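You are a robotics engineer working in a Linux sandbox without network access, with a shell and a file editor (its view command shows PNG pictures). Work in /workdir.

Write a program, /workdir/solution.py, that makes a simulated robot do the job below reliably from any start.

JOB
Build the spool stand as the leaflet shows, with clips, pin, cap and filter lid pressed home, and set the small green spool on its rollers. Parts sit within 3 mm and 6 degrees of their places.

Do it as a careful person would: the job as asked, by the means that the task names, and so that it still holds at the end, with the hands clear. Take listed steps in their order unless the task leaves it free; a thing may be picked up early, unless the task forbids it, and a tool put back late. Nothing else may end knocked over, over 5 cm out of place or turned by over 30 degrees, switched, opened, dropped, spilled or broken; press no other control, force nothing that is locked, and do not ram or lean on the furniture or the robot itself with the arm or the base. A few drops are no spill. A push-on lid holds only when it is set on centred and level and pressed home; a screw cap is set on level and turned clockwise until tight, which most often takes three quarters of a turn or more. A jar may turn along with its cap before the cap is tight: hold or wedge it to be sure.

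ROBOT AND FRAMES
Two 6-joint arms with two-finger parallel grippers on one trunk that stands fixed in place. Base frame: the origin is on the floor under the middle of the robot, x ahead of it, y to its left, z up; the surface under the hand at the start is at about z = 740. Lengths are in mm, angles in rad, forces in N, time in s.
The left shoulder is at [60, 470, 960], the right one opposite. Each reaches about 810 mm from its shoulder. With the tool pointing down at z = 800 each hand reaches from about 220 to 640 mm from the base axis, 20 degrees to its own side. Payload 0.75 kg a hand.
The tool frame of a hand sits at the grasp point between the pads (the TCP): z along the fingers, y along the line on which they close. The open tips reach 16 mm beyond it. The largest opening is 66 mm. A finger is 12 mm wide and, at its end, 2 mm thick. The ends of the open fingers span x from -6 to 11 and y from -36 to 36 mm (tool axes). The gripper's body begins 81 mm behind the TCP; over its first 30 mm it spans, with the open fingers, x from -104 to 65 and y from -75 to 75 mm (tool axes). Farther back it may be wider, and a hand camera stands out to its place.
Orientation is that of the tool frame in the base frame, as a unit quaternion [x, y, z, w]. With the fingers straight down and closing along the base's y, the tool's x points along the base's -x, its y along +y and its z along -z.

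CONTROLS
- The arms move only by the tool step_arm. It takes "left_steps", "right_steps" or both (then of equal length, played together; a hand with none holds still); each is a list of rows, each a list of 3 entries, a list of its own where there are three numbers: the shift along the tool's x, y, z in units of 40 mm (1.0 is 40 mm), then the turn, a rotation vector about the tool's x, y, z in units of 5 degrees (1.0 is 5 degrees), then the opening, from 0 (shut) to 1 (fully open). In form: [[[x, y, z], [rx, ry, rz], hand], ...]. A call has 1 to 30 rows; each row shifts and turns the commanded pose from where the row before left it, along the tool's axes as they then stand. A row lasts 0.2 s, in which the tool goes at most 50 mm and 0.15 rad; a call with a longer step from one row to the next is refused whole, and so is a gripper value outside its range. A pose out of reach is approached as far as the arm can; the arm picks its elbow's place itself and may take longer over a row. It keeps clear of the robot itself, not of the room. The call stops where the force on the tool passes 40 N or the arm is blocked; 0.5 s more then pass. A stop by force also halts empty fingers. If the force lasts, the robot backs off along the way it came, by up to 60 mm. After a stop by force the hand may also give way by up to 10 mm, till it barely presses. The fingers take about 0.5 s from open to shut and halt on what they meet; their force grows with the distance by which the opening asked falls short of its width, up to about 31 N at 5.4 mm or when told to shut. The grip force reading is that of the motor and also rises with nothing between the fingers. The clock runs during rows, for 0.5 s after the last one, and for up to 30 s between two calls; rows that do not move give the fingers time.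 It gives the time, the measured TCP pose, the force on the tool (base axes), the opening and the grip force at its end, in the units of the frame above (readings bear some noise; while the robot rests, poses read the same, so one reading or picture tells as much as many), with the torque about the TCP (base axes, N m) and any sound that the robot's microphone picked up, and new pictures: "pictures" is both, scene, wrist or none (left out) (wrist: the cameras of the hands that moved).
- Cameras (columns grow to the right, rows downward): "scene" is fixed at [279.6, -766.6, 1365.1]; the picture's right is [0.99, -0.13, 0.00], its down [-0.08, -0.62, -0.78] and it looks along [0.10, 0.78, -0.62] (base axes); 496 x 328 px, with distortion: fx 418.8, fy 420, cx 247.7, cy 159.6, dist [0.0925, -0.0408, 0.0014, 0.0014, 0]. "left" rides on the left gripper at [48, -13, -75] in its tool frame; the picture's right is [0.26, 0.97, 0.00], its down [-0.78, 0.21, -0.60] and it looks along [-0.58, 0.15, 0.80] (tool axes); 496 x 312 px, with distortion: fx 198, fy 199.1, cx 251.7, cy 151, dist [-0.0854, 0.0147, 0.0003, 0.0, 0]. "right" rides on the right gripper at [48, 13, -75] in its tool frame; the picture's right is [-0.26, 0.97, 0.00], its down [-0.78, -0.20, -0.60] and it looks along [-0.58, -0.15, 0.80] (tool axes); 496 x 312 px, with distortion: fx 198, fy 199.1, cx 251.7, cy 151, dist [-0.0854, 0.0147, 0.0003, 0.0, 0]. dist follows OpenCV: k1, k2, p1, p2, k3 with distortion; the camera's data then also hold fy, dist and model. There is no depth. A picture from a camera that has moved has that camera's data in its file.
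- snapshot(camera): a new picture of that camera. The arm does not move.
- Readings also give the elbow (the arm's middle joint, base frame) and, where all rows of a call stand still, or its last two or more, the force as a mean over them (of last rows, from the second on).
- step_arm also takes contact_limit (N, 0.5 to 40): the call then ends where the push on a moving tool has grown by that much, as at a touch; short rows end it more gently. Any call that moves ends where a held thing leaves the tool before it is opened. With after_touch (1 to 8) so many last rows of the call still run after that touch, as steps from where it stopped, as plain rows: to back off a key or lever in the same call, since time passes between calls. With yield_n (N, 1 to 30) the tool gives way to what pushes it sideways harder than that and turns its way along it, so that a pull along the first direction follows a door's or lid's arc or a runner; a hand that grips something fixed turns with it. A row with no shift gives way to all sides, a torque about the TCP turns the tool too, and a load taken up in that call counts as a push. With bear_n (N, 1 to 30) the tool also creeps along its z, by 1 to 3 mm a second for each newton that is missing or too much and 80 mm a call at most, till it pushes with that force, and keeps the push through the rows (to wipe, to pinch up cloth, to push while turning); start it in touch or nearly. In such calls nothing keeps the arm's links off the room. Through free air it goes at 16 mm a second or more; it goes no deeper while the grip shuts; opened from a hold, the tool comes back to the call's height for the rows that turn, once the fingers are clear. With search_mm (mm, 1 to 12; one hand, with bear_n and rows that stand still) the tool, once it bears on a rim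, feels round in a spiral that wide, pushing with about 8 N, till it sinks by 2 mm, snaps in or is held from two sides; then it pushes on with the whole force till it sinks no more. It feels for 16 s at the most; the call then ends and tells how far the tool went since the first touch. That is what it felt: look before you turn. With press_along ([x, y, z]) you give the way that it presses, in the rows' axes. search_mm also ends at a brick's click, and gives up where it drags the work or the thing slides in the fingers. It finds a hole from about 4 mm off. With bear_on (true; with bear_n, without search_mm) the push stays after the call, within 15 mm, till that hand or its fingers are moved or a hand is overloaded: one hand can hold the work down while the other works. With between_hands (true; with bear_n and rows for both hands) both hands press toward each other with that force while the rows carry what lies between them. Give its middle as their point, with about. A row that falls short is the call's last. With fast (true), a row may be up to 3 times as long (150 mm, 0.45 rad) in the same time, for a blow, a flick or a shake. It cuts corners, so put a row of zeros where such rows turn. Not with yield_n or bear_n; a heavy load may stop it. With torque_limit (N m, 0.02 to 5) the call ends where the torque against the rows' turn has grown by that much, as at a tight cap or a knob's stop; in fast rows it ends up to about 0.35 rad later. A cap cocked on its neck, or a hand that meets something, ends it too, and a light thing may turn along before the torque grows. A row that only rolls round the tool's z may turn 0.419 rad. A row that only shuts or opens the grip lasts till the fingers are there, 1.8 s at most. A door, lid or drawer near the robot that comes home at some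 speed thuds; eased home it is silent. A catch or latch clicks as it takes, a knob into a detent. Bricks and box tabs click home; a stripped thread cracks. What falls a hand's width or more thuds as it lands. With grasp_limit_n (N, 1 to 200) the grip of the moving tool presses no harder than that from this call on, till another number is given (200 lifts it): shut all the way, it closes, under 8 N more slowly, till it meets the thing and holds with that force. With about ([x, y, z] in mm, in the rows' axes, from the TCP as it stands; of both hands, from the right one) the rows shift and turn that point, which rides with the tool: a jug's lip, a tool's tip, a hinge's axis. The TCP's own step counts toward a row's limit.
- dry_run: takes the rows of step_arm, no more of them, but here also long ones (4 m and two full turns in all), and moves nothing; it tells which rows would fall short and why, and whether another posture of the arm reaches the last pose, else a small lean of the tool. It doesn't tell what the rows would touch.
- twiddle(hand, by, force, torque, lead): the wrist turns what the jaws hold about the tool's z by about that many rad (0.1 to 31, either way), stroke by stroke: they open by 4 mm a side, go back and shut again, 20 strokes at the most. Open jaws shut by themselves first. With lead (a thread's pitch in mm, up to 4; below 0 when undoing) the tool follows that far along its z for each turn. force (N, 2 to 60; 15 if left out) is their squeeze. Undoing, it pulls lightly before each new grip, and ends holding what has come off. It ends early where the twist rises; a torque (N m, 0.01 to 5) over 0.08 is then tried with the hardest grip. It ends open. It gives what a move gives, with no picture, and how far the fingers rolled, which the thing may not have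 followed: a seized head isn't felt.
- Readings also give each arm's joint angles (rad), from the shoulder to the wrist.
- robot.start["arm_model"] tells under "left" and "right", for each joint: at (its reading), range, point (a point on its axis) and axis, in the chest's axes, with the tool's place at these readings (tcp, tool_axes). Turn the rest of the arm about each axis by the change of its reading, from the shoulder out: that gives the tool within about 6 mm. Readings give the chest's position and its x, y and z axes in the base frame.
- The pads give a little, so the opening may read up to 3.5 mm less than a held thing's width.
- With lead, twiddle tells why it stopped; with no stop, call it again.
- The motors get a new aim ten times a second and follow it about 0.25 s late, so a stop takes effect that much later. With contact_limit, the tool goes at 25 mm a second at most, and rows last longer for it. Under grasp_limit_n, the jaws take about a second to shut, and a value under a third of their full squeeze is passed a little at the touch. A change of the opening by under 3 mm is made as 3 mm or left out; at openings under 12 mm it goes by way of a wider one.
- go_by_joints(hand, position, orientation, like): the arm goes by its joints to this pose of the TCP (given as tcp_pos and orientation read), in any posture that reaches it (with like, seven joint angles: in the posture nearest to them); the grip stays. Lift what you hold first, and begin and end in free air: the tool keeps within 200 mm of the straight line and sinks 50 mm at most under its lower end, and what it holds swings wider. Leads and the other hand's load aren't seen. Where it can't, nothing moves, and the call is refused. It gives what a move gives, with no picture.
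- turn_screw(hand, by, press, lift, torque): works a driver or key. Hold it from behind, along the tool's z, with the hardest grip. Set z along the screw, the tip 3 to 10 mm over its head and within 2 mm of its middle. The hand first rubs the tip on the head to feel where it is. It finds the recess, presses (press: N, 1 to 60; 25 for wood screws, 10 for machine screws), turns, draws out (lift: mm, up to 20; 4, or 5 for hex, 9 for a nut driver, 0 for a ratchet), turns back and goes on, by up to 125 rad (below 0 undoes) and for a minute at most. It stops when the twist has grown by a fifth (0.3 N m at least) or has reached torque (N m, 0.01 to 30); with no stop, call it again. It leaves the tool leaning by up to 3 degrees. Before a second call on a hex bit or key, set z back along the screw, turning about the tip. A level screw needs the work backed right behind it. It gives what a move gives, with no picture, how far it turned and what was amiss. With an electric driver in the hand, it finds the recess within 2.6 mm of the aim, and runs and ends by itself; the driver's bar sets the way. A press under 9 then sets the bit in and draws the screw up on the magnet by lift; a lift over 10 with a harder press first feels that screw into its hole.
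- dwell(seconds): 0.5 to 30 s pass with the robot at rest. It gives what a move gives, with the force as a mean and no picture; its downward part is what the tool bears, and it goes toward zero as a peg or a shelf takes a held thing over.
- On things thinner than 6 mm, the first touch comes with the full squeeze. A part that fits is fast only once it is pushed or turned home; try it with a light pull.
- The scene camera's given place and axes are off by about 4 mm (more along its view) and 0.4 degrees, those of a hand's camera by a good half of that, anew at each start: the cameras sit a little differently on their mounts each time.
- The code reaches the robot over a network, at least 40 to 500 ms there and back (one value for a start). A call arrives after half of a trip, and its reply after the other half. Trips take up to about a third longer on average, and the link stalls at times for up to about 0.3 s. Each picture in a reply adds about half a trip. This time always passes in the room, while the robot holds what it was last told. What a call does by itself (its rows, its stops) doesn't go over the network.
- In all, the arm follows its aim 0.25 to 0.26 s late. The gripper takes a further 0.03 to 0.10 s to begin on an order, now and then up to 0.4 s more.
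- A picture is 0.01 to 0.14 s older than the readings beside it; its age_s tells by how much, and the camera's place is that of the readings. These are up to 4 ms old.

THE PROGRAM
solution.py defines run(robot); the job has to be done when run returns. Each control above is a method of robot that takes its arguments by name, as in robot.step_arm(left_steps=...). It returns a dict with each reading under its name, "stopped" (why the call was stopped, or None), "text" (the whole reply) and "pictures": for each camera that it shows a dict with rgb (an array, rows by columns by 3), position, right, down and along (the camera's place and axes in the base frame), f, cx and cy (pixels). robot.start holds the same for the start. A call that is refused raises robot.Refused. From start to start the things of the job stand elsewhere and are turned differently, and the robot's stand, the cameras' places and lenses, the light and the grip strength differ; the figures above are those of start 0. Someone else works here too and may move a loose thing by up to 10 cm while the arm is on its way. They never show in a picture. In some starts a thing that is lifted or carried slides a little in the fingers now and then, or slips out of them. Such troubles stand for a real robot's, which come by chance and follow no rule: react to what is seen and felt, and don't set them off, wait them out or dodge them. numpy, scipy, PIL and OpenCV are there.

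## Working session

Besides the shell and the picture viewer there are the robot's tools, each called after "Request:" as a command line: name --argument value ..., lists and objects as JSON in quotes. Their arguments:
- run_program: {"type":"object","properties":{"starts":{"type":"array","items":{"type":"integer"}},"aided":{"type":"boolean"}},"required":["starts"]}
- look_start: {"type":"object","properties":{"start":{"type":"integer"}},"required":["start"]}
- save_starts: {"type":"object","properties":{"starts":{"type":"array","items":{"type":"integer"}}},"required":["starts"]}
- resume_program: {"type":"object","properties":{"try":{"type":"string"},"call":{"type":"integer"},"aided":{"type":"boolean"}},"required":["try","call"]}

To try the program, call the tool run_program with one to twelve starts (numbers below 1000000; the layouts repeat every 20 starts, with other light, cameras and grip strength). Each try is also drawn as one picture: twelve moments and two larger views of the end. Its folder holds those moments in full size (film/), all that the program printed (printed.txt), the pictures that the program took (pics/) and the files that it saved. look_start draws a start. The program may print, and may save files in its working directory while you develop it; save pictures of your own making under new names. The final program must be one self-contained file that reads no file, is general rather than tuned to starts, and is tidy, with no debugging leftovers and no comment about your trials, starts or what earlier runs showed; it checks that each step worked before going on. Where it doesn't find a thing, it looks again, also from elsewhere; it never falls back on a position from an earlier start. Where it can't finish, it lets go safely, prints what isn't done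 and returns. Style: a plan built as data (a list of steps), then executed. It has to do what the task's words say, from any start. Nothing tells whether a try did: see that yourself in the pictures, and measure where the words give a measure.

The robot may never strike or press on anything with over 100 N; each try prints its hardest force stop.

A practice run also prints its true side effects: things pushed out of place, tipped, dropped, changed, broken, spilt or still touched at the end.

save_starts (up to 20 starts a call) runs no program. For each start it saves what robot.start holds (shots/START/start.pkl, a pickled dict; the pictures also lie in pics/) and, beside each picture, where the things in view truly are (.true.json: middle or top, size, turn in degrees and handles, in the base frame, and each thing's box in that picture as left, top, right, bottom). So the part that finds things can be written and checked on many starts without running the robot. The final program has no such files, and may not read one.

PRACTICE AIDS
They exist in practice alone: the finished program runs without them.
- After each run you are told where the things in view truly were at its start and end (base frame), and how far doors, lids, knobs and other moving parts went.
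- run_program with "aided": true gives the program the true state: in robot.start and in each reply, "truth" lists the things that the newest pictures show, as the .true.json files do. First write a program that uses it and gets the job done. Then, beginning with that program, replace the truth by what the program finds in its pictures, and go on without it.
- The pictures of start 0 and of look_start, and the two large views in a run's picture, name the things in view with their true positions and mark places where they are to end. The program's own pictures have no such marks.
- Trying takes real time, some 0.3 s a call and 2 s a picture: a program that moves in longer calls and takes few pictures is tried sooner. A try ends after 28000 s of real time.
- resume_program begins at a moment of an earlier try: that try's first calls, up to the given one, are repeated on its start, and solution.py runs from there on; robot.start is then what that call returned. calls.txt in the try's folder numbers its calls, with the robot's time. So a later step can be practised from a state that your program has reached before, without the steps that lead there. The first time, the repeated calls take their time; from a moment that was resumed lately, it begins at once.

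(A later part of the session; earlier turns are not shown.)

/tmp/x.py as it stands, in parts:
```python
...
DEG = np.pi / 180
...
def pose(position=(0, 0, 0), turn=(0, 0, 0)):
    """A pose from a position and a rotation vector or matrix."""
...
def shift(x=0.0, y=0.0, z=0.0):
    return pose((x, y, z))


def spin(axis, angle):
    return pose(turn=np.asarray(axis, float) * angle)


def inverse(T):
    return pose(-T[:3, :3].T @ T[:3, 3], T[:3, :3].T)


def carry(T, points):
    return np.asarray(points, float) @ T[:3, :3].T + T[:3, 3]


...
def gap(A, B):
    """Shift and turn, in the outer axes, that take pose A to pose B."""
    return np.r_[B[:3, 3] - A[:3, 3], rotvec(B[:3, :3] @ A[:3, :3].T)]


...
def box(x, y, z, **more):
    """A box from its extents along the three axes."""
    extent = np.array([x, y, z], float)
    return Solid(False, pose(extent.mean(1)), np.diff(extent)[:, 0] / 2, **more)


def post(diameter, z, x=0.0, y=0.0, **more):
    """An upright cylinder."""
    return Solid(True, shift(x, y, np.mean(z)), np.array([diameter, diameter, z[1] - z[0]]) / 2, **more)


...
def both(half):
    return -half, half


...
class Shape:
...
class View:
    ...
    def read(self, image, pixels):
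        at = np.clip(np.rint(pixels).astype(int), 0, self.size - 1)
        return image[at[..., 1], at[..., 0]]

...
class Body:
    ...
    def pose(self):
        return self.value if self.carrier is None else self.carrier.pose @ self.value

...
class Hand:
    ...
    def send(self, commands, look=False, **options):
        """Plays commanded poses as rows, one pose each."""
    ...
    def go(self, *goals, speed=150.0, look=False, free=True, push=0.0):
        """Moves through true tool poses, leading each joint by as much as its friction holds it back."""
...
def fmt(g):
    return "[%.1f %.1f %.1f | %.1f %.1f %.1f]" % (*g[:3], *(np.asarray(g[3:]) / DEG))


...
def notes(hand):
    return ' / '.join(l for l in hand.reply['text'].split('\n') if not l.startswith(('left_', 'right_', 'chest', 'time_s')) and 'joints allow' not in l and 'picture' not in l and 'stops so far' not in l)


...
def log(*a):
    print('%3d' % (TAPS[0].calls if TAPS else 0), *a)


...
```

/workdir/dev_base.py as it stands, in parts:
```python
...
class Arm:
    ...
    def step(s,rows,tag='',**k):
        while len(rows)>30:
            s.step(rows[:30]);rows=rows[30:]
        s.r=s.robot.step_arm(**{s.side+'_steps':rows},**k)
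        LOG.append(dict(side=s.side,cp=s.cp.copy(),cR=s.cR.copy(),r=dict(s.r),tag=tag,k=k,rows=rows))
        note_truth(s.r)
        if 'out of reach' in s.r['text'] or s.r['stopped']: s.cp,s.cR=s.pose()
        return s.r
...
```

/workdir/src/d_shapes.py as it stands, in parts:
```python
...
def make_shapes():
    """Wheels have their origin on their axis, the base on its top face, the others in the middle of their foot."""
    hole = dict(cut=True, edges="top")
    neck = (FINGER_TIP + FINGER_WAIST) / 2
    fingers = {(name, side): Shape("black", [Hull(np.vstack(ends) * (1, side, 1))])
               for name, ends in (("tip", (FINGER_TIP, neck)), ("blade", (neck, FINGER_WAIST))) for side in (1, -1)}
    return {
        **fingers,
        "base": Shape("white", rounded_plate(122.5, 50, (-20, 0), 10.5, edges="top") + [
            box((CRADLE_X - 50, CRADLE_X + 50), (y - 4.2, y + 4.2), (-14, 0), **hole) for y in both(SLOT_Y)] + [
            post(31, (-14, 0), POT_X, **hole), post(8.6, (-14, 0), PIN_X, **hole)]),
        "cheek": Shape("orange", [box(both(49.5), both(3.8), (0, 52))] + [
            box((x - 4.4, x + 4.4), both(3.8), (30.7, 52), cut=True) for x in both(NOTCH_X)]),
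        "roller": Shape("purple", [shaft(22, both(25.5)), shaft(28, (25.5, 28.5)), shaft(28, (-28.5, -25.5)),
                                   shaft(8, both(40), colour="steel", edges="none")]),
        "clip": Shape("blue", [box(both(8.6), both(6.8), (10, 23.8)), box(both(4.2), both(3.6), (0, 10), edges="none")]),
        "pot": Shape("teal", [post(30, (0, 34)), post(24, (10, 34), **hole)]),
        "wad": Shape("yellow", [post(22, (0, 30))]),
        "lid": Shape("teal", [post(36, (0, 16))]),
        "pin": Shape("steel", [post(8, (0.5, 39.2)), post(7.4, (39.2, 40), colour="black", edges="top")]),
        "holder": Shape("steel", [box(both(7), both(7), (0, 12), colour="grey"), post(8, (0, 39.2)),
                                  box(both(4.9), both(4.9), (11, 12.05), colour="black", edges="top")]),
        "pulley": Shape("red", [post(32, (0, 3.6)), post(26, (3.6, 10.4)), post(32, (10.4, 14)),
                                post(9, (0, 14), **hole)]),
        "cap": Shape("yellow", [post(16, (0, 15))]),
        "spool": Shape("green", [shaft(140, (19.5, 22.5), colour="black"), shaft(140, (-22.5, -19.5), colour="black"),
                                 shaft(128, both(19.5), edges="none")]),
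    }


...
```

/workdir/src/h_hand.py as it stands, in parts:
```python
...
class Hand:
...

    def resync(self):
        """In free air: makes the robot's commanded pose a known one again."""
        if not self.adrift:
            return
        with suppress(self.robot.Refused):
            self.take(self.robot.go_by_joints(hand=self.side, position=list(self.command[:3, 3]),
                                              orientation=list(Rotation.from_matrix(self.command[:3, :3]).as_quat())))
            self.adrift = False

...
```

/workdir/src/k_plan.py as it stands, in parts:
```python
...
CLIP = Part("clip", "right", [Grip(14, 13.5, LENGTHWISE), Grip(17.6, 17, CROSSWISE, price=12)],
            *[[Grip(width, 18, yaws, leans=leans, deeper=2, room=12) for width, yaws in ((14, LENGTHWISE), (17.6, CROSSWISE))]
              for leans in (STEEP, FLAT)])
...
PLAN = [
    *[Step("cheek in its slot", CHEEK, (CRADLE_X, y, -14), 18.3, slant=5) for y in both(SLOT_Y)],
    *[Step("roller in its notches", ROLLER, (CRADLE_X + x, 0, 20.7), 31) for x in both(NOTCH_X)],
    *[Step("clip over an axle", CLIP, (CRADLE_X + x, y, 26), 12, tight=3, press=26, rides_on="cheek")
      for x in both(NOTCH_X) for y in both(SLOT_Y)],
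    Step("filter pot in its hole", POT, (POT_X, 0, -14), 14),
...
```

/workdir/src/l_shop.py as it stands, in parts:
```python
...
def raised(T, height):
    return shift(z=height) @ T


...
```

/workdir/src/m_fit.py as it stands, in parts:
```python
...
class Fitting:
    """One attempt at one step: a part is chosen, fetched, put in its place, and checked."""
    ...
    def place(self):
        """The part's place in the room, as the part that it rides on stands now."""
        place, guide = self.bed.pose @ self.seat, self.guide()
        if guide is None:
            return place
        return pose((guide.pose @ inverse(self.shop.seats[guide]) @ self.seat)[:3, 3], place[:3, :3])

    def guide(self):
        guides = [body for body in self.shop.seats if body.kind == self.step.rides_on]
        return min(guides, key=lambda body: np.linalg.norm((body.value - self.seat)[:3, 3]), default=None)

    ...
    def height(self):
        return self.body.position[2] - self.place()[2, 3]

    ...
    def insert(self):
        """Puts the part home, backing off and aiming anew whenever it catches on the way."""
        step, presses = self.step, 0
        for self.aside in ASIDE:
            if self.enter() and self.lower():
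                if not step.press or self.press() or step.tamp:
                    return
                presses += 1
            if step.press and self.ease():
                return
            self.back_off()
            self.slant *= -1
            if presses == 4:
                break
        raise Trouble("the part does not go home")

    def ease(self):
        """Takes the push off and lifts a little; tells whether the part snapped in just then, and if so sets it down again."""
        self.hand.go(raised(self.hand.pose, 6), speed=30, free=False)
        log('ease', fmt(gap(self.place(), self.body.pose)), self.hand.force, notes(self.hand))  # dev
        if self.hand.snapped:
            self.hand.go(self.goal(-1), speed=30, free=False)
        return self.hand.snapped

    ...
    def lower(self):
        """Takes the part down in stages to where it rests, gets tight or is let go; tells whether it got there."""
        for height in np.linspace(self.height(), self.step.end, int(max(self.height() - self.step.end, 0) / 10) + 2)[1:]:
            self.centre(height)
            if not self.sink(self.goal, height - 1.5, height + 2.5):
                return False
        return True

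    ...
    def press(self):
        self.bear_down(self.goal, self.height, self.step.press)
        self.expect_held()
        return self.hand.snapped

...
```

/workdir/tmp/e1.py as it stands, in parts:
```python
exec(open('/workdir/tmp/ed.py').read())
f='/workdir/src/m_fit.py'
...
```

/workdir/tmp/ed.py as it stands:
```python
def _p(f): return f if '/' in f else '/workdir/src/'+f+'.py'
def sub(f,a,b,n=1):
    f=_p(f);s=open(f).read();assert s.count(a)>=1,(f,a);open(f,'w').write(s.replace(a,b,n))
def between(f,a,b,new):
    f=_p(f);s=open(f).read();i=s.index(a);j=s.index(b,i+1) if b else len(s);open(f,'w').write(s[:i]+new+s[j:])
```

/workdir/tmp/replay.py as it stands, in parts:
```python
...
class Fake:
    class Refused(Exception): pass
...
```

```bash
cd /workdir && python3 - <<'E'
exec(open('/workdir/tmp/ed.py').read())
sub('d_shapes','''"wad": Shape("yellow", [post(22, (0, 30))]),''','''"wad": Shape("yellow", [post(21.6, (0, 28)), post(18, (28, 30), edges="top")]),''')
sub('d_shapes','''"cap": Shape("yellow", [post(16, (0, 15))]),''','''"cap": Shape("yellow", [post(16, (0, 14)), post(14.4, (14, 15), edges="top")]),''')
E
time S=2 python3 tmp/replay.py 059 clip "SHAPES['clip']=Shape('blue',[box(both(8.6),both(6.8),(12,23.8)),box(both(8.6),(4,6.8),(10,12)),box(both(8.6),(-6.8,-4),(10,12)),box(both(4.2),both(3.6),(0,12),edges='none')])" "SHAPES['clip']=Shape('blue',[box(both(8.6),both(6.8),(12,23.8)),box(both(8.6),(4,6.8),(10,12),edges='none'),box(both(8.6),(-6.8,-4),(10,12),edges='none'),box(both(4.2),both(3.6),(0,12),edges='none')])" "SHAPES['clip']=Shape('blue',[box(both(8.8),both(6.8),(10,22.8)),box(both(7.8),both(5.8),(22.8,24),edges='top'),box(both(4.2),both(3.6),(0,10),edges='none')])"
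```

```text
22 0 mean [-0.  -0.6 -0.4  0.4  0.7  7.7] sd [0.9 0.5 0.7 0.5 1.7 0.7] max [2.5 1.8 1.8 1.8 4.8 8.6] 
22 0 mean [ 0.3 -0.5 -0.6  0.7  1.1  8.1] sd [0.8 0.6 0.6 0.6 1.  0.4] max [1.8 1.4 1.8 1.7 3.8 9. ] ,box(both(8.6),(-6.8,-4),(10,12)),box(both(4.2),both(3.6),(0,12),edges='none')])
22 0 mean [ 0.1 -0.6 -0.4  0.3  1.   8.3] sd [0.8 0.6 0.7 0.4 1.2 0.7] max [2.1 1.5 2.5 1.  3.6 9.7] ),(-6.8,-4),(10,12),edges='none'),box(both(4.2),both(3.6),(0,12),edges='none')])
22 0 mean [-0.3 -0.4 -0.6  0.5  1.1  8.2] sd [1.6 0.7 1.1 0.8 2.4 0.8] max [3.8 1.8 3.5 1.9 6.3 9.2] ,both(5.8),(22.8,24),edges='top'),box(both(4.2),both(3.6),(0,10),edges='none')])
real	3m50.877s
user	7m23.691s
sys	0m2.788s
```

```bash
cd /workdir && python3 - <<'E'
exec(open('/workdir/tmp/ed.py').read())
sub('d_shapes','''        "clip": Shape("blue", [box(both(8.6), both(6.8), (10, 23.8)), box(both(4.2), both(3.6), (0, 10), edges="none")]),''',
'''        "clip": Shape("blue", [box(both(8.6), both(6.8), (12, 23.8)), box(both(4.2), both(3.6), (0, 12), edges="none"),
                               box(both(8.6), (4, 6.8), (10, 12)), box(both(8.6), (-6.8, -4), (10, 12))]),''')
sub('m_fit','''        """Takes the push off and lifts a little; tells whether the part snapped in just then, and if so sets it down again."""
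        self.hand.go(raised(self.hand.pose, 6), speed=30, free=False)
''','''        """Takes the push off and lifts a little; tells whether the part snapped in just then, and if so sets it down again."""
        self.hand.go(raised(self.hand.pose, 6), speed=30, free=False)
''')
E
cat tmp/bias.py; cat build.sh; cat dev/drop.py | head -40; cat tmp/sum.py; grep -n "clip" runs/059*466*/printed.txt | head -20; ls runs/059* -d
```

```text
_goal = Fitting.goal


def _biased(self, height, along=0.0, slant=0.0):
    T = _goal(self, height, along, slant)
    if self.part is CLIP and height < 4 and self.step.press:
        return shift(*self.place()[:3, 1] * (3.5 if len(self.shop.seats) % 2 else -3.5)) @ T
    return T


Fitting.goal = _biased
PLAN[:] = [s for s in PLAN if s.part.kind in ("cheek", "roller", "clip")]
#!/bin/bash
# build.sh [experiment.py | final]
cd /workdir
if [ "$1" = final ]; then cat src/[a-z]*.py | grep -v '# dev$' > solution.py
else cat src/[a-y]*.py dev/harness.py src/z_main.py $1 > solution.py; fi
python3 -c "import ast;ast.parse(open('solution.py').read())" && wc -l solution.py


_bring, COUNT = Fitting.bring, Counter()


def _dropping(self):
    COUNT[self.part.kind] += 1
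    if COUNT[self.part.kind] in DROPS.get(self.part.kind, ()):
        hand = self.hand
        a, b = raised(hand.pose, 50), self.above()
        share = np.random.default_rng(int(abs(hand.robot.start['left_tcp_pos'][0]) * 10 + self.body.position[0])).uniform(0.1, 0.7)
        hand.go(a, nudge(a, gap(a, b) * share * (1, 1, 1, 0, 0, 0)))
        hand.grip = 62; hand.send([hand.command] * 4); hand.grip = 0; hand.send([hand.command] * 5)
        log('DROPPED', self.part.kind, share)
    _bring(self)


Fitting.bring = _dropping
import sys,glob,re
for d in sorted(glob.glob(f'/workdir/runs/{sys.argv[1]}*/')):
    L=[l.rstrip() for l in open(d+'printed.txt') if l.strip()]
    print('##',d.split('/')[-2]);cur='';out=[]
    for l in L:
        w=l.split()
        if len(w)<2 or w[1]=='found':continue
        if w[1]=='==': out.append(f"{w[0]}:{w[2]}({w[-5][0]}{w[-3]},{w[-1]})");continue
        if w[1] in('try','tamp','press','search'):
            if out: out[-1]+={'try':'t','tamp':'T','search':'s','press':'p'}[w[1]]
            if 'stopped' in l and w[1]!='search': out.append('\n   !'+l[:200]+'\n  ')
        elif w[1] in ('hover','around','shut'):
            if 'False' in l and out: out[-1]+=w[1][0].upper()
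        elif w[1]=='seat':
            if ' 0.00 ' in l.split('[')[0] and out: out[-1]+='?'+''.join('01'[x!='0.00'] for x in l.split('[')[0].split()[2:])
        elif w[1]=='load':
            v=[float(x) for x in re.findall(r'-?[\d.]+',l.split('[')[1])]
            out[-1]+='!' if w[2]=='0.00' else '.'
            if max(abs(v[0]),abs(v[2]))>3.5 or abs(v[4])>6: out[-1]+='<%.0f,%.0f,%.0f>'%(v[0],v[2],v[4])
        elif w[1]=='left':
            if 'False' in l: out[-1]+='L'
        elif w[1]=='back': out[-1]+='B%s/%s'%(w[3][:-2],w[5])
        elif 'test of put' in l or 'base unseen' in l or 'is built' in l: pass
        elif w[1] in('aim','slid','route','watch') or w[1:3]==['base','down']: pass
        elif w[1].startswith('base['): out.append('%d things\n  '%l.count('['))
        else: out.append('\n   !'+l[:150]+'\n  ')
    print('  ',re.sub(r'\n\s*\n','\n',' '.join(out)))
2:  6 found clip [ 394.2 -279.8  744. ] 0.89 0.81
3:  6 found clip [ 397.7 -224.8  744. ] 0.88 0.85
4:  6 found clip [ 398.7 -171.5  744. ] 0.92 0.87
5:  6 found clip [ 402.8 -116.3  744. ] 0.93 0.84
17: 18 base[449.   56.5] clip[ 392.4 -288.7] clip[ 398.3 -233.9] clip[ 404.1 -179. ] clip[ 410.  -124.2] wad[ 476.6 -206.9] pot[ 484.2 -137.2] pulley[ 551.9 -214.7] holder[ 558.5 -145. ] lid[ 468.8 -282. ] cap[ 543.7 -289.8] roller[426.6 255.7] cheek[402.1 399. ] cheek[458.4 400.4] roller[424.6 310.8] spool[548.8 350.6]
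85:107 == clip over an axle right price 53 lean 10/10*
86:109 found clip [ 393.5 -289.7  744. ] 0.95 0.94
97:121 == clip over an axle right price 50 lean 5/5*
98:122 found clip [ 399.2 -234.9  744. ] 0.92 0.95
121:146 == clip over an axle right price 21 lean 0/0
122:147 found clip [ 411.5 -125.6  744. ] 1.00 0.94
133:159 == clip over an axle right price 21 lean 0/0
134:160 found clip [ 405.4 -180.3  744. ] 0.96 0.94
178:clip over an axle, attempt 1: the part does not go home
179:216 == clip over an axle right price 22 lean 1/0
180:217 found clip [ 406.3 -180.7  744. ] 0.83 0.96
213:clip over an axle, attempt 2: the part does not go home
214:254 == clip over an axle right price 22 lean 0/0
215:255 found clip [ 406.3 -180.6  744. ] 0.81 0.94
249:clip over an axle, attempt 3: the part does not go home
runs/059_start460
runs/059_start461
runs/059_start462
runs/059_start463
runs/059_start464
runs/059_start465
runs/059_start466
runs/059_start467
runs/059_start468
runs/059_start469
runs/059_start470
runs/059_start471
```

```bash
cd /workdir && sed -n 133,165p runs/059_start466/printed.txt | cut -c1-220
```

```text
159 == clip over an axle right price 21 lean 0/0
160 found clip [ 405.4 -180.3  744. ] 0.96 0.94
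160 hover True 0.91 [0.0 -0.2 -0.1 | -0.0 -0.0 0.5]
161 around True 0.68 [0.9 2.4 0.6 | 0.2 -0.3 0.6]
164 shut 12.8 33.3 True 0.81 [0.2 0.4 -0.3 | -0.7 -0.7 0.6]
166 seat 1.00 0.82 [1.9 -5.2 43.8 | -0.3 0.3 -0.0]
166 load 0.69 [2.4 -0.4 -0.1 | 1.4 6.9 0.2]
167 seat 1.00 0.90 [0.1 1.4 15.7 | -0.1 0.5 -0.4]
168 try 8.5 [-0.2 1.7 5.7 | 0.0 -0.3 0.1] [1.8 1.4 4.1] 
169 try 5.5 [0.5 2.7 3.5 | 0.2 -0.5 0.2] [0.3 2.2 7.8] 
170 press 8 [-0.1 1.0 3.2 | 0.1 0.1 0.0] [0.6 2.  7.8] 
171 press 14 [0.1 1.8 2.7 | 0.2 -0.0 -0.1] [-3.3 -8.2 19.2] 
172 press 20 [-0.0 1.8 2.7 | 0.2 -0.0 -0.1] [ 2.4  4.7 20.1] 
173 press 26 [0.2 1.6 2.5 | 0.7 0.4 -0.4] [ 4.1  8.3 25.8] 
174 ease [0.0 1.7 6.8 | 0.5 0.5 -0.3] [ 2.8  3.3 -6.4] 
175 seat 0.00 0.00 [-1.1 -0.7 43.4 | -0.3 0.0 -0.1]
175 load 0.79 [2.8 -0.5 -0.4 | 1.8 8.1 0.5]
176 seat 0.00 0.56 [-0.2 0.9 18.5 | 0.2 -0.1 -0.4]
177 try 8.5 [1.7 5.5 17.3 | 1.4 -0.7 -0.0] [-1.9 -4.2 11.3] 
178 ease [1.5 5.4 21.2 | 1.1 -0.6 0.1] [ 0.7 -0.4 -7.5] 
179 seat 0.00 0.00 [-0.9 2.7 44.3 | 0.2 0.0 -0.1]
179 load 0.81 [2.9 -0.5 -0.5 | 1.9 8.4 0.9]
180 seat 0.80 0.00 [-0.1 0.6 17.7 | 0.2 -0.2 0.1]
181 try 8.5 [-1.9 1.1 6.1 | 0.2 -0.3 0.2] [1.1 0.9 2.6] 
182 try 5.5 [-1.0 4.0 3.6 | 0.5 -0.1 0.3] [ -6.1 -11.5   0.6] 
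183 press 8 [-2.4 -2.7 -2.1 | -0.5 0.4 -0.3] [ 3.6  8.  -0.6] 
184 press 14 [-4.3 -4.2 -14.5 | -1.3 1.1 -0.2] [ -7.4 -13.5   7.5] 
185 ease [-6.1 -3.5 -5.8 | -1.3 1.1 -0.3] [-0.3  0.3 -5.8] 
186 seat 0.87 0.00 [-0.2 1.9 45.7 | 0.1 -0.3 0.1]
186 load 0.69 [2.9 -0.5 -0.4 | 2.0 8.6 1.0]
187 seat 0.00 0.00 [1.4 -1.5 20.2 | -0.1 0.0 -0.1]
188 try 8.5 [1.7 -1.0 6.0 | -0.3 0.1 -0.1] [0.5 1.1 5. ] 
189 try 5.5 [1.5 -2.0 1.4 | -0.3 0.1 -0.0] [ 0.  -0.9  3.2] 
```

```bash
cd /workdir && cat > tmp/pitch.py <<'E'

_aim, _back = Fitting.aim, Fitting.back_off


def _false_aim(self):
    _aim(self)
    if self.part is CLIP and self.step.press and not hasattr(self, 'true_value'):
        self.true_value = self.body.value
        sign = np.sign(carry(inverse(self.place()), self.guide().position)[0])
        # believed pitch toward the middle, so that the true clip's top leans away from the middle
        a = 7.5 * sign * (1 if len(self.shop.seats) != 7 else -1)
        self.body.value = self.body.value @ shift(z=8) @ spin(Y, a * DEG) @ shift(z=-8)
        log('FALSE', a)


def _true_back(self):
    _back(self)
    if self.part is CLIP and getattr(self, 'true_value', None) is not None:
        self.body.value, self.true_value = self.true_value, None
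        cheeks = [t for t in self.hand.reply.get('truth', []) if 'cheek' in t['name']]
        log('CHEEKS', [np.round(t['centre'][2], 1) for t in cheeks])


Fitting.aim, Fitting.back_off = _false_aim, _true_back
PLAN[:] = [s for s in PLAN if s.part.kind in ("cheek", "roller", "clip")]
E
./build.sh tmp/pitch.py
```

```text
2355 solution.py
```

Request:
run_program --starts '[466,461,463,465]' --aided true

```text
start 466: the program ran to its end; ended at 959 s after 456 calls; force stops 0; side effects: none; picture: runs/060_start466/film.png
truly, at the start (base frame, mm): spool stand base middle [450.0, 57.0, 750.0], turned 21.0 degrees; side cheek middle [402.0, 399.0, 770.0], turned -88.0 degrees; spool roller middle [425.0, 311.0, 758.0], turned -88.0 degrees; side cheek middle [461.0, 401.0, 770.0], turned -88.0 degrees; spool roller middle [427.0, 256.0, 758.0], turned -88.0 degrees; filter pot middle [485.0, -136.0, 761.0], turned -96.0 degrees; filter wad middle [478.0, -206.0, 759.0], turned -96.0 degrees; guide pulley middle [553.0, -214.0, 751.0], turned -96.0 degrees; small green spool middle [548.0, 351.0, 814.0], turned -88.0 degrees; axle clip middle [411.0, -123.0, 756.0], turned -96.0 degrees; axle clip middle [406.0, -178.0, 756.0], turned -96.0 degrees; axle clip middle [400.0, -233.0, 756.0], turned -96.0 degrees; axle clip middle [394.0, -288.0, 756.0], turned -96.0 degrees; filter lid middle [470.0, -280.0, 752.0], turned -96.0 degrees; pulley pin middle [560.0, -144.0, 764.0], turned -96.0 degrees; pin cap middle [545.0, -288.0, 751.0], turned -96.0 degrees
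truly, at the end (base frame, mm): spool stand base middle [413.0, -6.0, 750.0], turned -20.0 degrees; side cheek middle [357.0, -22.0, 772.0], turned -20.0 degrees; spool roller middle [334.0, 24.0, 777.0], turned -19.0 degrees; side cheek middle [399.0, 82.0, 744.0], turned 162.0 degrees; spool roller middle [397.0, -6.0, 790.0], turned 150.0 degrees; filter pot middle [493.0, -138.0, 761.0], turned -95.0 degrees; filter wad middle [487.0, -208.0, 759.0], turned -95.0 degrees; guide pulley middle [561.0, -215.0, 751.0], turned -95.0 degrees; small green spool middle [548.0, 351.0, 814.0], turned -88.0 degrees; axle clip middle [419.0, -128.0, 756.0], turned -95.0 degrees; axle clip middle [413.0, -182.0, 756.0], turned -95.0 degrees; axle clip middle [409.0, -237.0, 756.0], turned -95.0 degrees; axle clip middle [404.0, -291.0, 756.0], turned -96.0 degrees; filter lid middle [480.0, -283.0, 752.0], turned -95.0 degrees; pulley pin middle [567.0, -146.0, 764.0], turned -95.0 degrees; pin cap middle [555.0, -290.0, 751.0], turned -95.0 degrees

start 461: the program ran to its end; ended at 1052 s after 557 calls; force stops 0; side effects: none; picture: runs/060_start461/film.png
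truly, at the start (base frame, mm): spool stand base middle [476.0, 100.0, 750.0], turned -74.0 degrees; side cheek middle [331.0, 474.0, 770.0], turned -85.0 degrees; spool roller middle [359.0, 387.0, 758.0], turned -85.0 degrees; side cheek middle [391.0, 479.0, 770.0], turned -85.0 degrees; spool roller middle [364.0, 333.0, 758.0], turned -85.0 degrees; filter pot middle [389.0, -148.0, 761.0], turned -75.0 degrees; filter wad middle [407.0, -215.0, 759.0], turned -75.0 degrees; guide pulley middle [480.0, -195.0, 751.0], turned -75.0 degrees; small green spool middle [480.0, 434.0, 814.0], turned -85.0 degrees; axle clip middle [315.0, -163.0, 756.0], turned -75.0 degrees; axle clip middle [330.0, -216.0, 756.0], turned -75.0 degrees; axle clip middle [344.0, -269.0, 756.0], turned -75.0 degrees; axle clip middle [359.0, -322.0, 756.0], turned -75.0 degrees; filter lid middle [427.0, -287.0, 752.0], turned -75.0 degrees; pulley pin middle [461.0, -128.0, 764.0], turned -75.0 degrees; pin cap middle [500.0, -267.0, 751.0], turned -75.0 degrees
truly, at the end (base frame, mm): spool stand base middle [340.0, 41.0, 750.0], turned 150.0 degrees; side cheek middle [341.0, -46.0, 753.0], turned -30.0 degrees; spool roller middle [347.0, 37.0, 777.0], turned -33.0 degrees; side cheek middle [399.0, 47.0, 772.0], turned 150.0 degrees; spool roller middle [414.0, -1.0, 777.0], turned 148.0 degrees; filter pot middle [385.0, -142.0, 761.0], turned -74.0 degrees; filter wad middle [404.0, -210.0, 759.0], turned -74.0 degrees; guide pulley middle [476.0, -189.0, 751.0], turned -74.0 degrees; small green spool middle [480.0, 434.0, 814.0], turned -85.0 degrees; axle clip middle [310.0, -158.0, 756.0], turned -71.0 degrees; axle clip middle [326.0, -211.0, 756.0], turned -74.0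 degrees; axle clip middle [366.0, 67.0, 799.0], turned -30.0 degrees; axle clip middle [596.0, 76.0, 749.0], turned 29.0 degrees; filter lid middle [424.0, -282.0, 752.0], turned -74.0 degrees; pulley pin middle [456.0, -122.0, 764.0], turned -74.0 degrees; pin cap middle [496.0, -261.0, 751.0], turned -74.0 degrees

start 463: the program ran to its end; ended at 475 s after 228 calls; force stops 0; side effects: none; picture: runs/060_start463/film.png
truly, at the start (base frame, mm): spool stand base middle [486.0, 37.0, 750.0], turned 67.0 degrees; side cheek middle [345.0, 430.0, 770.0], turned -87.0 degrees; spool roller middle [369.0, 342.0, 758.0], turned -87.0 degrees; side cheek middle [405.0, 433.0, 770.0], turned -87.0 degrees; spool roller middle [372.0, 287.0, 758.0], turned -87.0 degrees; filter pot middle [432.0, -186.0, 761.0], turned -80.0 degrees; filter wad middle [443.0, -255.0, 759.0], turned -80.0 degrees; guide pulley middle [517.0, -242.0, 751.0], turned -80.0 degrees; small green spool middle [493.0, 383.0, 814.0], turned -87.0 degrees; axle clip middle [357.0, -193.0, 756.0], turned -80.0 degrees; axle clip middle [366.0, -247.0, 756.0], turned -80.0 degrees; axle clip middle [375.0, -302.0, 756.0], turned -80.0 degrees; axle clip middle [384.0, -356.0, 756.0], turned -80.0 degrees; filter lid middle [456.0, -329.0, 752.0], turned -80.0 degrees; pulley pin middle [506.0, -173.0, 764.0], turned -80.0 degrees; pin cap middle [530.0, -316.0, 751.0], turned -80.0 degrees
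truly, at the end (base frame, mm): spool stand base middle [404.0, -24.0, 750.0], turned -31.0 degrees; side cheek middle [346.0, -28.0, 772.0], turned -31.0 degrees; spool roller middle [331.0, 20.0, 780.0], turned -31.0 degrees; side cheek middle [381.0, 29.0, 772.0], turned 149.0 degrees; spool roller middle [396.0, -19.0, 780.0], turned 149.0 degrees; filter pot middle [430.0, -187.0, 761.0], turned -80.0 degrees; filter wad middle [442.0, -256.0, 759.0], turned -80.0 degrees; guide pulley middle [516.0, -243.0, 751.0], turned -80.0 degrees; small green spool middle [493.0, 384.0, 814.0], turned -88.0 degrees; axle clip middle [379.0, -47.0, 798.0], turned 148.0 degrees; axle clip middle [314.0, -8.0, 798.0], turned -30.0 degrees; filter lid middle [455.0, -330.0, 752.0], turned -80.0 degrees; pulley pin middle [504.0, -174.0, 764.0], turned -80.0 degrees; pin cap middle [529.0, -317.0, 751.0], turned -80.0 degrees; spool stand parts tray middle [433.0, 380.0, 746.0], turned -88.0 degrees; spool stand fittings tray middle [449.0, -265.0, 748.0], turned -80.0 degrees

start 465: the program ran to its end; ended at 1035 s after 467 calls; force stops 0; side effects: none; picture: runs/060_start465/film.png
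truly, at the start (base frame, mm): spool stand base middle [409.0, 137.0, 750.0], turned -95.0 degrees; side cheek middle [311.0, 520.0, 770.0], turned -86.0 degrees; spool roller middle [337.0, 432.0, 758.0], turned -86.0 degrees; side cheek middle [371.0, 524.0, 770.0], turned -86.0 degrees; spool roller middle [341.0, 378.0, 758.0], turned -86.0 degrees; filter pot middle [420.0, -88.0, 761.0], turned -87.0 degrees; filter wad middle [424.0, -158.0, 759.0], turned -87.0 degrees; guide pulley middle [498.0, -154.0, 751.0], turned -87.0 degrees; small green spool middle [460.0, 476.0, 814.0], turned -86.0 degrees; axle clip middle [345.0, -87.0, 756.0], turned -87.0 degrees; axle clip middle [348.0, -142.0, 756.0], turned -87.0 degrees; axle clip middle [350.0, -197.0, 756.0], turned -87.0 degrees; axle clip middle [353.0, -252.0, 756.0], turned -87.0 degrees; filter lid middle [427.0, -233.0, 752.0], turned -87.0 degrees; pulley pin middle [495.0, -84.0, 764.0], turned -87.0 degrees; pin cap middle [502.0, -229.0, 751.0], turned -87.0 degrees
truly, at the end (base frame, mm): spool stand base middle [355.0, 6.0, 750.0], turned -2.0 degrees; side cheek middle [306.0, -27.0, 772.0], turned 178.0 degrees; spool roller middle [263.0, -2.0, 790.0], turned -4.0 degrees; side cheek middle [301.0, 93.0, 745.0], turned -172.0 degrees; spool roller middle [343.0, 8.0, 777.0], turned -178.0 degrees; filter pot middle [418.0, -97.0, 761.0], turned -87.0 degrees; filter wad middle [422.0, -167.0, 759.0], turned -87.0 degrees; guide pulley middle [496.0, -163.0, 751.0], turned -87.0 degrees; small green spool middle [460.0, 476.0, 814.0], turned -86.0 degrees; axle clip middle [342.0, 72.0, 747.0], turned 8.0 degrees; axle clip middle [345.0, -151.0, 756.0], turned -92.0 degrees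; axle clip middle [348.0, -206.0, 756.0], turned -87.0 degrees; axle clip middle [350.0, -261.0, 756.0], turned -87.0 degrees; filter lid middle [425.0, -242.0, 752.0], turned -87.0 degrees; pulley pin middle [493.0, -94.0, 764.0], turned -87.0 degrees; pin cap middle [500.0, -238.0, 751.0], turned -87.0 degrees
```

```bash
cd /workdir && for s in 466 461 463 465; do echo "## $s"; grep -A14 FALSE runs/060_start$s/printed.txt | grep -E "FALSE|press 26|ease|CHEEKS|left" | head -16 | cut -c1-160; done
```

```text
## 466
102 FALSE 7.5
109 press 26 [0.3 -0.1 1.9 | 0.2 -0.0 -0.2] [-11.8 -12.8  24.7] 
110 ease [-1.0 -2.8 4.5 | 0.2 0.1 -0.3] [ 7.2 10.4 -3.6] 
111 CHEEKS [np.float64(772.0), np.float64(805.0)]
114 ease [1.1 5.6 21.3 | 1.2 -1.0 0.1] [ 0.1 -0.1 -5.9] 
171 FALSE 7.5
177 ease [0.7 -3.2 -4.1 | 0.0 -0.2 -0.2] [-0.6  0.5 -5. ] 
178 CHEEKS [np.float64(772.0), np.float64(786.0)]
213 FALSE 7.5
218 ease [-0.3 -0.8 -1.5 | 0.2 -0.2 0.2] [ 9.3 12.1 -4.4] 
219 CHEEKS [np.float64(772.0), np.float64(786.0)]
223 ease [-2.4 -1.1 0.9 | -0.6 0.7 -0.1] [ 3.2  2.8 -5.3] 
258 FALSE 7.5
263 ease [-0.5 0.6 -1.6 | 0.3 0.1 -0.1] [ 6.3  8.  -4.2] 
264 CHEEKS [np.float64(772.0), np.float64(744.0)]
268 ease [-3.5 -1.6 -2.1 | -1.2 0.6 0.1] [ 4.2  5.6 -4.7] 
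## 461
110 FALSE 7.5
113 ease [1.6 -2.0 14.9 | 0.6 0.4 -0.2] [ 3.3  4.1 -4.7] 
114 CHEEKS [np.float64(772.0), np.float64(772.0)]
117 ease [-5.0 3.2 16.6 | 0.2 0.5 0.3] [-0.4  1.4 -5.1] 
121 ease [-3.1 3.2 18.8 | 0.8 0.1 0.4] [ 3.8  5.6 -4.3] 
144 FALSE -7.5
148 ease [-0.2 4.3 18.6 | 0.6 -0.2 -0.2] [-1.6 -5.7 -2.8] 
149 CHEEKS [np.float64(772.0), np.float64(772.0)]
157 left True 0.97 [-0.2 0.5 1.0 | -0.6 -0.5 1.1] snapped
163 FALSE -7.5
170 press 26 [0.9 0.0 3.8 | 0.0 -0.2 0.2] [ 5.7  5.8 28.9] 
171 ease [1.6 0.7 8.5 | -0.1 -0.2 0.2] [-3.8 -3.8 -5.4] 
172 CHEEKS [np.float64(806.0), np.float64(772.0)]
209 FALSE -7.5
214 ease [0.1 -2.8 0.7 | -0.6 0.5 -0.1] [10.9 13.5 -3.5] 
215 CHEEKS [np.float64(754.0), np.float64(772.0)]
## 463
128 FALSE 7.5
135 press 26 [-0.0 -0.1 3.3 | -0.6 -0.6 0.4] [ 3.1  4.7 21.9] 
136 ease [1.5 1.9 15.6 | -0.6 -0.5 0.2] [-8.3 -9.4 -1.6] 
137 CHEEKS [np.float64(772.0), np.float64(772.0)]
140 ease [-0.1 2.8 16.2 | -0.2 -0.4 -0.1] [ 0.9 -0.4 -4.8] 
157 FALSE -7.5
165 press 26 [-0.1 0.6 3.8 | 0.1 0.0 0.1] [ 1.9  7.4 26.1] 
166 ease [2.4 5.5 15.4 | 0.8 -0.4 0.0] [ 9.3 17.6 -2.6] 
167 CHEEKS [np.float64(772.0), np.float64(772.0)]
182 FALSE -7.5
187 ease [-0.2 0.8 7.1 | -0.2 -0.1 -0.1] [-0.2  1.5 -6.6] 
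188 CHEEKS [np.float64(772.0), np.float64(772.0)]
191 ease [-0.4 4.0 16.2 | 0.4 -0.2 -0.3] [ 0.1  0.6 -4.7] 
208 FALSE 7.5
213 ease [5.6 1.6 10.7 | 0.0 -0.5 -0.4] [ 2.7  5.8 -3.9] 
214 CHEEKS [np.float64(772.0), np.float64(772.0)]
## 465
112 FALSE 7.5
115 ease [-3.2 1.6 11.5 | 0.6 -0.1 0.2] [-1.6 -2.4  0.3] 
116 CHEEKS [np.float64(772.0), np.float64(772.0)]
125 left True 1.00 [0.7 1.6 0.3 | -0.4 -0.8 -0.6] snapped
133 FALSE 7.5
138 ease [-2.8 1.1 7.1 | -0.1 0.1 0.3] [ 0.1 -0.4 -7.1] 
139 CHEEKS [np.float64(772.0), np.float64(805.0)]
144 ease [0.0 -0.1 -0.1 | 0.0 0.5 -0.4] [-1.3 -0.7 -5.1] 
187 FALSE 7.5
192 ease [-3.9 4.1 0.5 | 0.3 0.4 -0.5] [ 2.4  7.4 -4.1] 
193 CHEEKS [np.float64(772.0), np.float64(745.0)]
199 ease [-2.3 5.1 -3.0 | 0.4 0.7 -0.5] [ 1.   4.1 -4. ] 
230 FALSE 7.5
234 ease [-5.0 0.6 0.1 | -0.6 0.4 0.1] [ 0.7 -0.8 -4.8] 
235 CHEEKS [np.float64(772.0), np.float64(745.0)]
241 ease [-8.1 -6.9 -16.6 | -2.3 1.9 -0.1] [ 2.   3.  -6.1] 
```

```bash
cd /workdir && python3 - <<'E'
exec(open('/workdir/tmp/ed.py').read())
sub('m_fit','''            if step.press and self.ease():
                return
''','''            if step.rides_on and self.unjam() or step.press and self.ease():
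                return
''')
sub('m_fit','''    def ease(self):
''','''    def unjam(self):
        """Lets a part that may be canted in its seat right itself, lest it lift its guide; tells whether it then goes home."""
        if self.height() > self.step.mouth - 2:
            return False
        self.hand.slacken()
        self.body.value = inverse(self.hand.pose) @ pose(self.body.position, self.place()[:3, :3])
        log('slack', self.hand.opening, fmt(gap(self.place(), self.body.pose)), self.hand.force, notes(self.hand))  # dev
        return self.lower() and self.press()

    def ease(self):
''')
sub('h_hand','''    def resync(self):
''','''    def slacken(self):
        """Stops pushing and barely holds the load for a moment, so that it can swing between the pads."""
        self.go(self.pose, free=False)
        for squeeze in (1, 200):
            self.send([self.command] * 5, grasp_limit_n=squeeze)
            log('squeeze', squeeze, self.opening, self.reply[self.side + '_finger_force'], notes(self))  # dev

    def resync(self):
''')
E
cat > tmp/pitch.py <<'E'

_aim, _back = Fitting.aim, Fitting.back_off


def _false_aim(self):
    _aim(self)
    if self.part is CLIP and self.step.press and not hasattr(self, 'true_value'):
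        self.true_value = self.body.value
        sign = np.sign(carry(inverse(self.place()), self.guide().position)[0])
        a = 7.5 * sign * (1 if len(self.shop.seats) != 7 else -1)
        self.body.value = self.body.value @ shift(z=2) @ spin(Y, a * DEG) @ shift(z=-2)
        self.false_value = self.body.value
        log('FALSE', a, 'lengthwise' if abs(self.body.value[1, 1]) > .7 else 'crosswise')


def _true_back(self):
    _back(self)
    if self.part is CLIP and getattr(self, 'true_value', None) is not None:
        if np.abs(gap(self.body.value, self.false_value)[3:]).max() < 2 * DEG: self.body.value = self.true_value
        self.true_value = None
    cheeks = [t for t in self.hand.reply.get('truth', []) if 'cheek' in t['name']]
    log('CHEEKS', [float(t['centre'][2]) for t in cheeks])
    if max([t['centre'][2] for t in cheeks] + [0]) > 780: raise self.hand.robot.Refused('pulled out')


Fitting.aim, Fitting.back_off = _false_aim, _true_back
Fitting.put_back = lambda self: None
PLAN[:] = [s for s in PLAN if s.part.kind in ("cheek", "roller", "clip")]
E
./build.sh tmp/pitch.py
```

```text
2374 solution.py
```

Request:
run_program --starts '[466,461,465]' --aided true

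```text
start 466: the program ran to its end; ended at 164 s after 64 calls; force stops 0; side effects: stand cheek1 is still touched; picture: runs/061_start466/film.png
truly, at the start (base frame, mm): spool stand base middle [450.0, 57.0, 750.0], turned 21.0 degrees; side cheek middle [402.0, 399.0, 770.0], turned -88.0 degrees; spool roller middle [425.0, 311.0, 758.0], turned -88.0 degrees; side cheek middle [461.0, 401.0, 770.0], turned -88.0 degrees; spool roller middle [427.0, 256.0, 758.0], turned -88.0 degrees; filter pot middle [485.0, -136.0, 761.0], turned -96.0 degrees; filter wad middle [478.0, -206.0, 759.0], turned -96.0 degrees; guide pulley middle [553.0, -214.0, 751.0], turned -96.0 degrees; small green spool middle [548.0, 351.0, 814.0], turned -88.0 degrees; axle clip middle [411.0, -123.0, 756.0], turned -96.0 degrees; axle clip middle [406.0, -178.0, 756.0], turned -96.0 degrees; axle clip middle [400.0, -233.0, 756.0], turned -96.0 degrees; axle clip middle [394.0, -288.0, 756.0], turned -96.0 degrees; filter lid middle [470.0, -280.0, 752.0], turned -96.0 degrees; pulley pin middle [560.0, -144.0, 764.0], turned -96.0 degrees; pin cap middle [545.0, -288.0, 751.0], turned -96.0 degrees
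truly, at the end (base frame, mm): spool stand base middle [425.0, 1.0, 750.0], turned -19.0 degrees; side cheek middle [369.0, -15.0, 772.0], turned -19.0 degrees; spool roller middle [425.0, 311.0, 758.0], turned -88.0 degrees; side cheek middle [308.0, 375.0, 984.0], turned -180.0 degrees; spool roller middle [427.0, 256.0, 758.0], turned -88.0 degrees; filter pot middle [485.0, -136.0, 761.0], turned -96.0 degrees; filter wad middle [478.0, -206.0, 759.0], turned -96.0 degrees; guide pulley middle [553.0, -214.0, 751.0], turned -96.0 degrees; small green spool middle [549.0, 351.0, 814.0], turned -88.0 degrees; axle clip middle [411.0, -123.0, 756.0], turned -96.0 degrees; axle clip middle [406.0, -178.0, 756.0], turned -96.0 degrees; axle clip middle [400.0, -233.0, 756.0], turned -96.0 degrees; axle clip middle [394.0, -288.0, 756.0], turned -96.0 degrees; filter lid middle [470.0, -280.0, 752.0], turned -96.0 degrees; pulley pin middle [560.0, -144.0, 764.0], turned -96.0 degrees; pin cap middle [545.0, -288.0, 751.0], turned -96.0 degrees

start 461: the program ran to its end; ended at 150 s after 63 calls; force stops 0; side effects: stand cheek1 is still touched; picture: runs/061_start461/film.png
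truly, at the start (base frame, mm): spool stand base middle [476.0, 100.0, 750.0], turned -74.0 degrees; side cheek middle [331.0, 474.0, 770.0], turned -85.0 degrees; spool roller middle [359.0, 387.0, 758.0], turned -85.0 degrees; side cheek middle [391.0, 479.0, 770.0], turned -85.0 degrees; spool roller middle [364.0, 333.0, 758.0], turned -85.0 degrees; filter pot middle [389.0, -148.0, 761.0], turned -75.0 degrees; filter wad middle [407.0, -215.0, 759.0], turned -75.0 degrees; guide pulley middle [480.0, -195.0, 751.0], turned -75.0 degrees; small green spool middle [480.0, 434.0, 814.0], turned -85.0 degrees; axle clip middle [315.0, -163.0, 756.0], turned -75.0 degrees; axle clip middle [330.0, -216.0, 756.0], turned -75.0 degrees; axle clip middle [344.0, -269.0, 756.0], turned -75.0 degrees; axle clip middle [359.0, -322.0, 756.0], turned -75.0 degrees; filter lid middle [427.0, -287.0, 752.0], turned -75.0 degrees; pulley pin middle [461.0, -128.0, 764.0], turned -75.0 degrees; pin cap middle [500.0, -267.0, 751.0], turned -75.0 degrees
truly, at the end (base frame, mm): spool stand base middle [353.0, 19.0, 750.0], turned -27.0 degrees; side cheek middle [295.0, 10.0, 772.0], turned -27.0 degrees; spool roller middle [359.0, 387.0, 758.0], turned -85.0 degrees; side cheek middle [313.0, 381.0, 982.0], turned -179.0 degrees; spool roller middle [364.0, 333.0, 758.0], turned -85.0 degrees; filter pot middle [389.0, -148.0, 761.0], turned -75.0 degrees; filter wad middle [407.0, -215.0, 759.0], turned -75.0 degrees; guide pulley middle [480.0, -195.0, 751.0], turned -75.0 degrees; small green spool middle [481.0, 434.0, 814.0], turned -85.0 degrees; axle clip middle [315.0, -163.0, 756.0], turned -75.0 degrees; axle clip middle [330.0, -216.0, 756.0], turned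 -75.0 degrees; axle clip middle [344.0, -269.0, 756.0], turned -75.0 degrees; axle clip middle [359.0, -322.0, 756.0], turned -75.0 degrees; filter lid middle [427.0, -287.0, 752.0], turned -75.0 degrees; pulley pin middle [461.0, -128.0, 764.0], turned -75.0 degrees; pin cap middle [500.0, -267.0, 751.0], turned -75.0 degrees

start 465: the program ran to its end; ended at 135 s after 45 calls; force stops 0; side effects: stand cheek0 is still touched; picture: runs/061_start465/film.png
truly, at the start (base frame, mm): spool stand base middle [409.0, 137.0, 750.0], turned -95.0 degrees; side cheek middle [311.0, 520.0, 770.0], turned -86.0 degrees; spool roller middle [337.0, 432.0, 758.0], turned -86.0 degrees; side cheek middle [371.0, 524.0, 770.0], turned -86.0 degrees; spool roller middle [341.0, 378.0, 758.0], turned -86.0 degrees; filter pot middle [420.0, -88.0, 761.0], turned -87.0 degrees; filter wad middle [424.0, -158.0, 759.0], turned -87.0 degrees; guide pulley middle [498.0, -154.0, 751.0], turned -87.0 degrees; small green spool middle [460.0, 476.0, 814.0], turned -86.0 degrees; axle clip middle [345.0, -87.0, 756.0], turned -87.0 degrees; axle clip middle [348.0, -142.0, 756.0], turned -87.0 degrees; axle clip middle [350.0, -197.0, 756.0], turned -87.0 degrees; axle clip middle [353.0, -252.0, 756.0], turned -87.0 degrees; filter lid middle [427.0, -233.0, 752.0], turned -87.0 degrees; pulley pin middle [495.0, -84.0, 764.0], turned -87.0 degrees; pin cap middle [502.0, -229.0, 751.0], turned -87.0 degrees
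truly, at the end (base frame, mm): spool stand base middle [372.0, 20.0, 750.0], turned -7.0 degrees; side cheek middle [317.0, 377.0, 983.0], turned 180.0 degrees; spool roller middle [337.0, 432.0, 758.0], turned -86.0 degrees; side cheek middle [371.0, 524.0, 770.0], turned -86.0 degrees; spool roller middle [341.0, 378.0, 758.0], turned -86.0 degrees; filter pot middle [420.0, -92.0, 761.0], turned -88.0 degrees; filter wad middle [423.0, -162.0, 759.0], turned -88.0 degrees; guide pulley middle [498.0, -159.0, 751.0], turned -88.0 degrees; small green spool middle [460.0, 476.0, 814.0], turned -86.0 degrees; axle clip middle [345.0, -91.0, 756.0], turned -88.0 degrees; axle clip middle [347.0, -146.0, 756.0], turned -88.0 degrees; axle clip middle [349.0, -201.0, 756.0], turned -88.0 degrees; axle clip middle [352.0, -256.0, 756.0], turned -88.0 degrees; filter lid middle [426.0, -237.0, 752.0], turned -88.0 degrees; pulley pin middle [495.0, -90.0, 764.0], turned -88.0 degrees; pin cap middle [501.0, -234.0, 751.0], turned -88.0 degrees
```

```bash
cd /workdir && sed -i "s/    if max(\[t\['centre'\]\[2\] for t in cheeks\] + \[0\]) > 780/    if self.part is CLIP and max([t['centre'][2] for t in cheeks] + [0]) > 780/" tmp/pitch.py && ./build.sh tmp/pitch.py; for s in 466 461 465; do tail -12 runs/061_start$s/printed.txt | grep -v Giving | cut -c1-150; done
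```

```text
2374 solution.py
```

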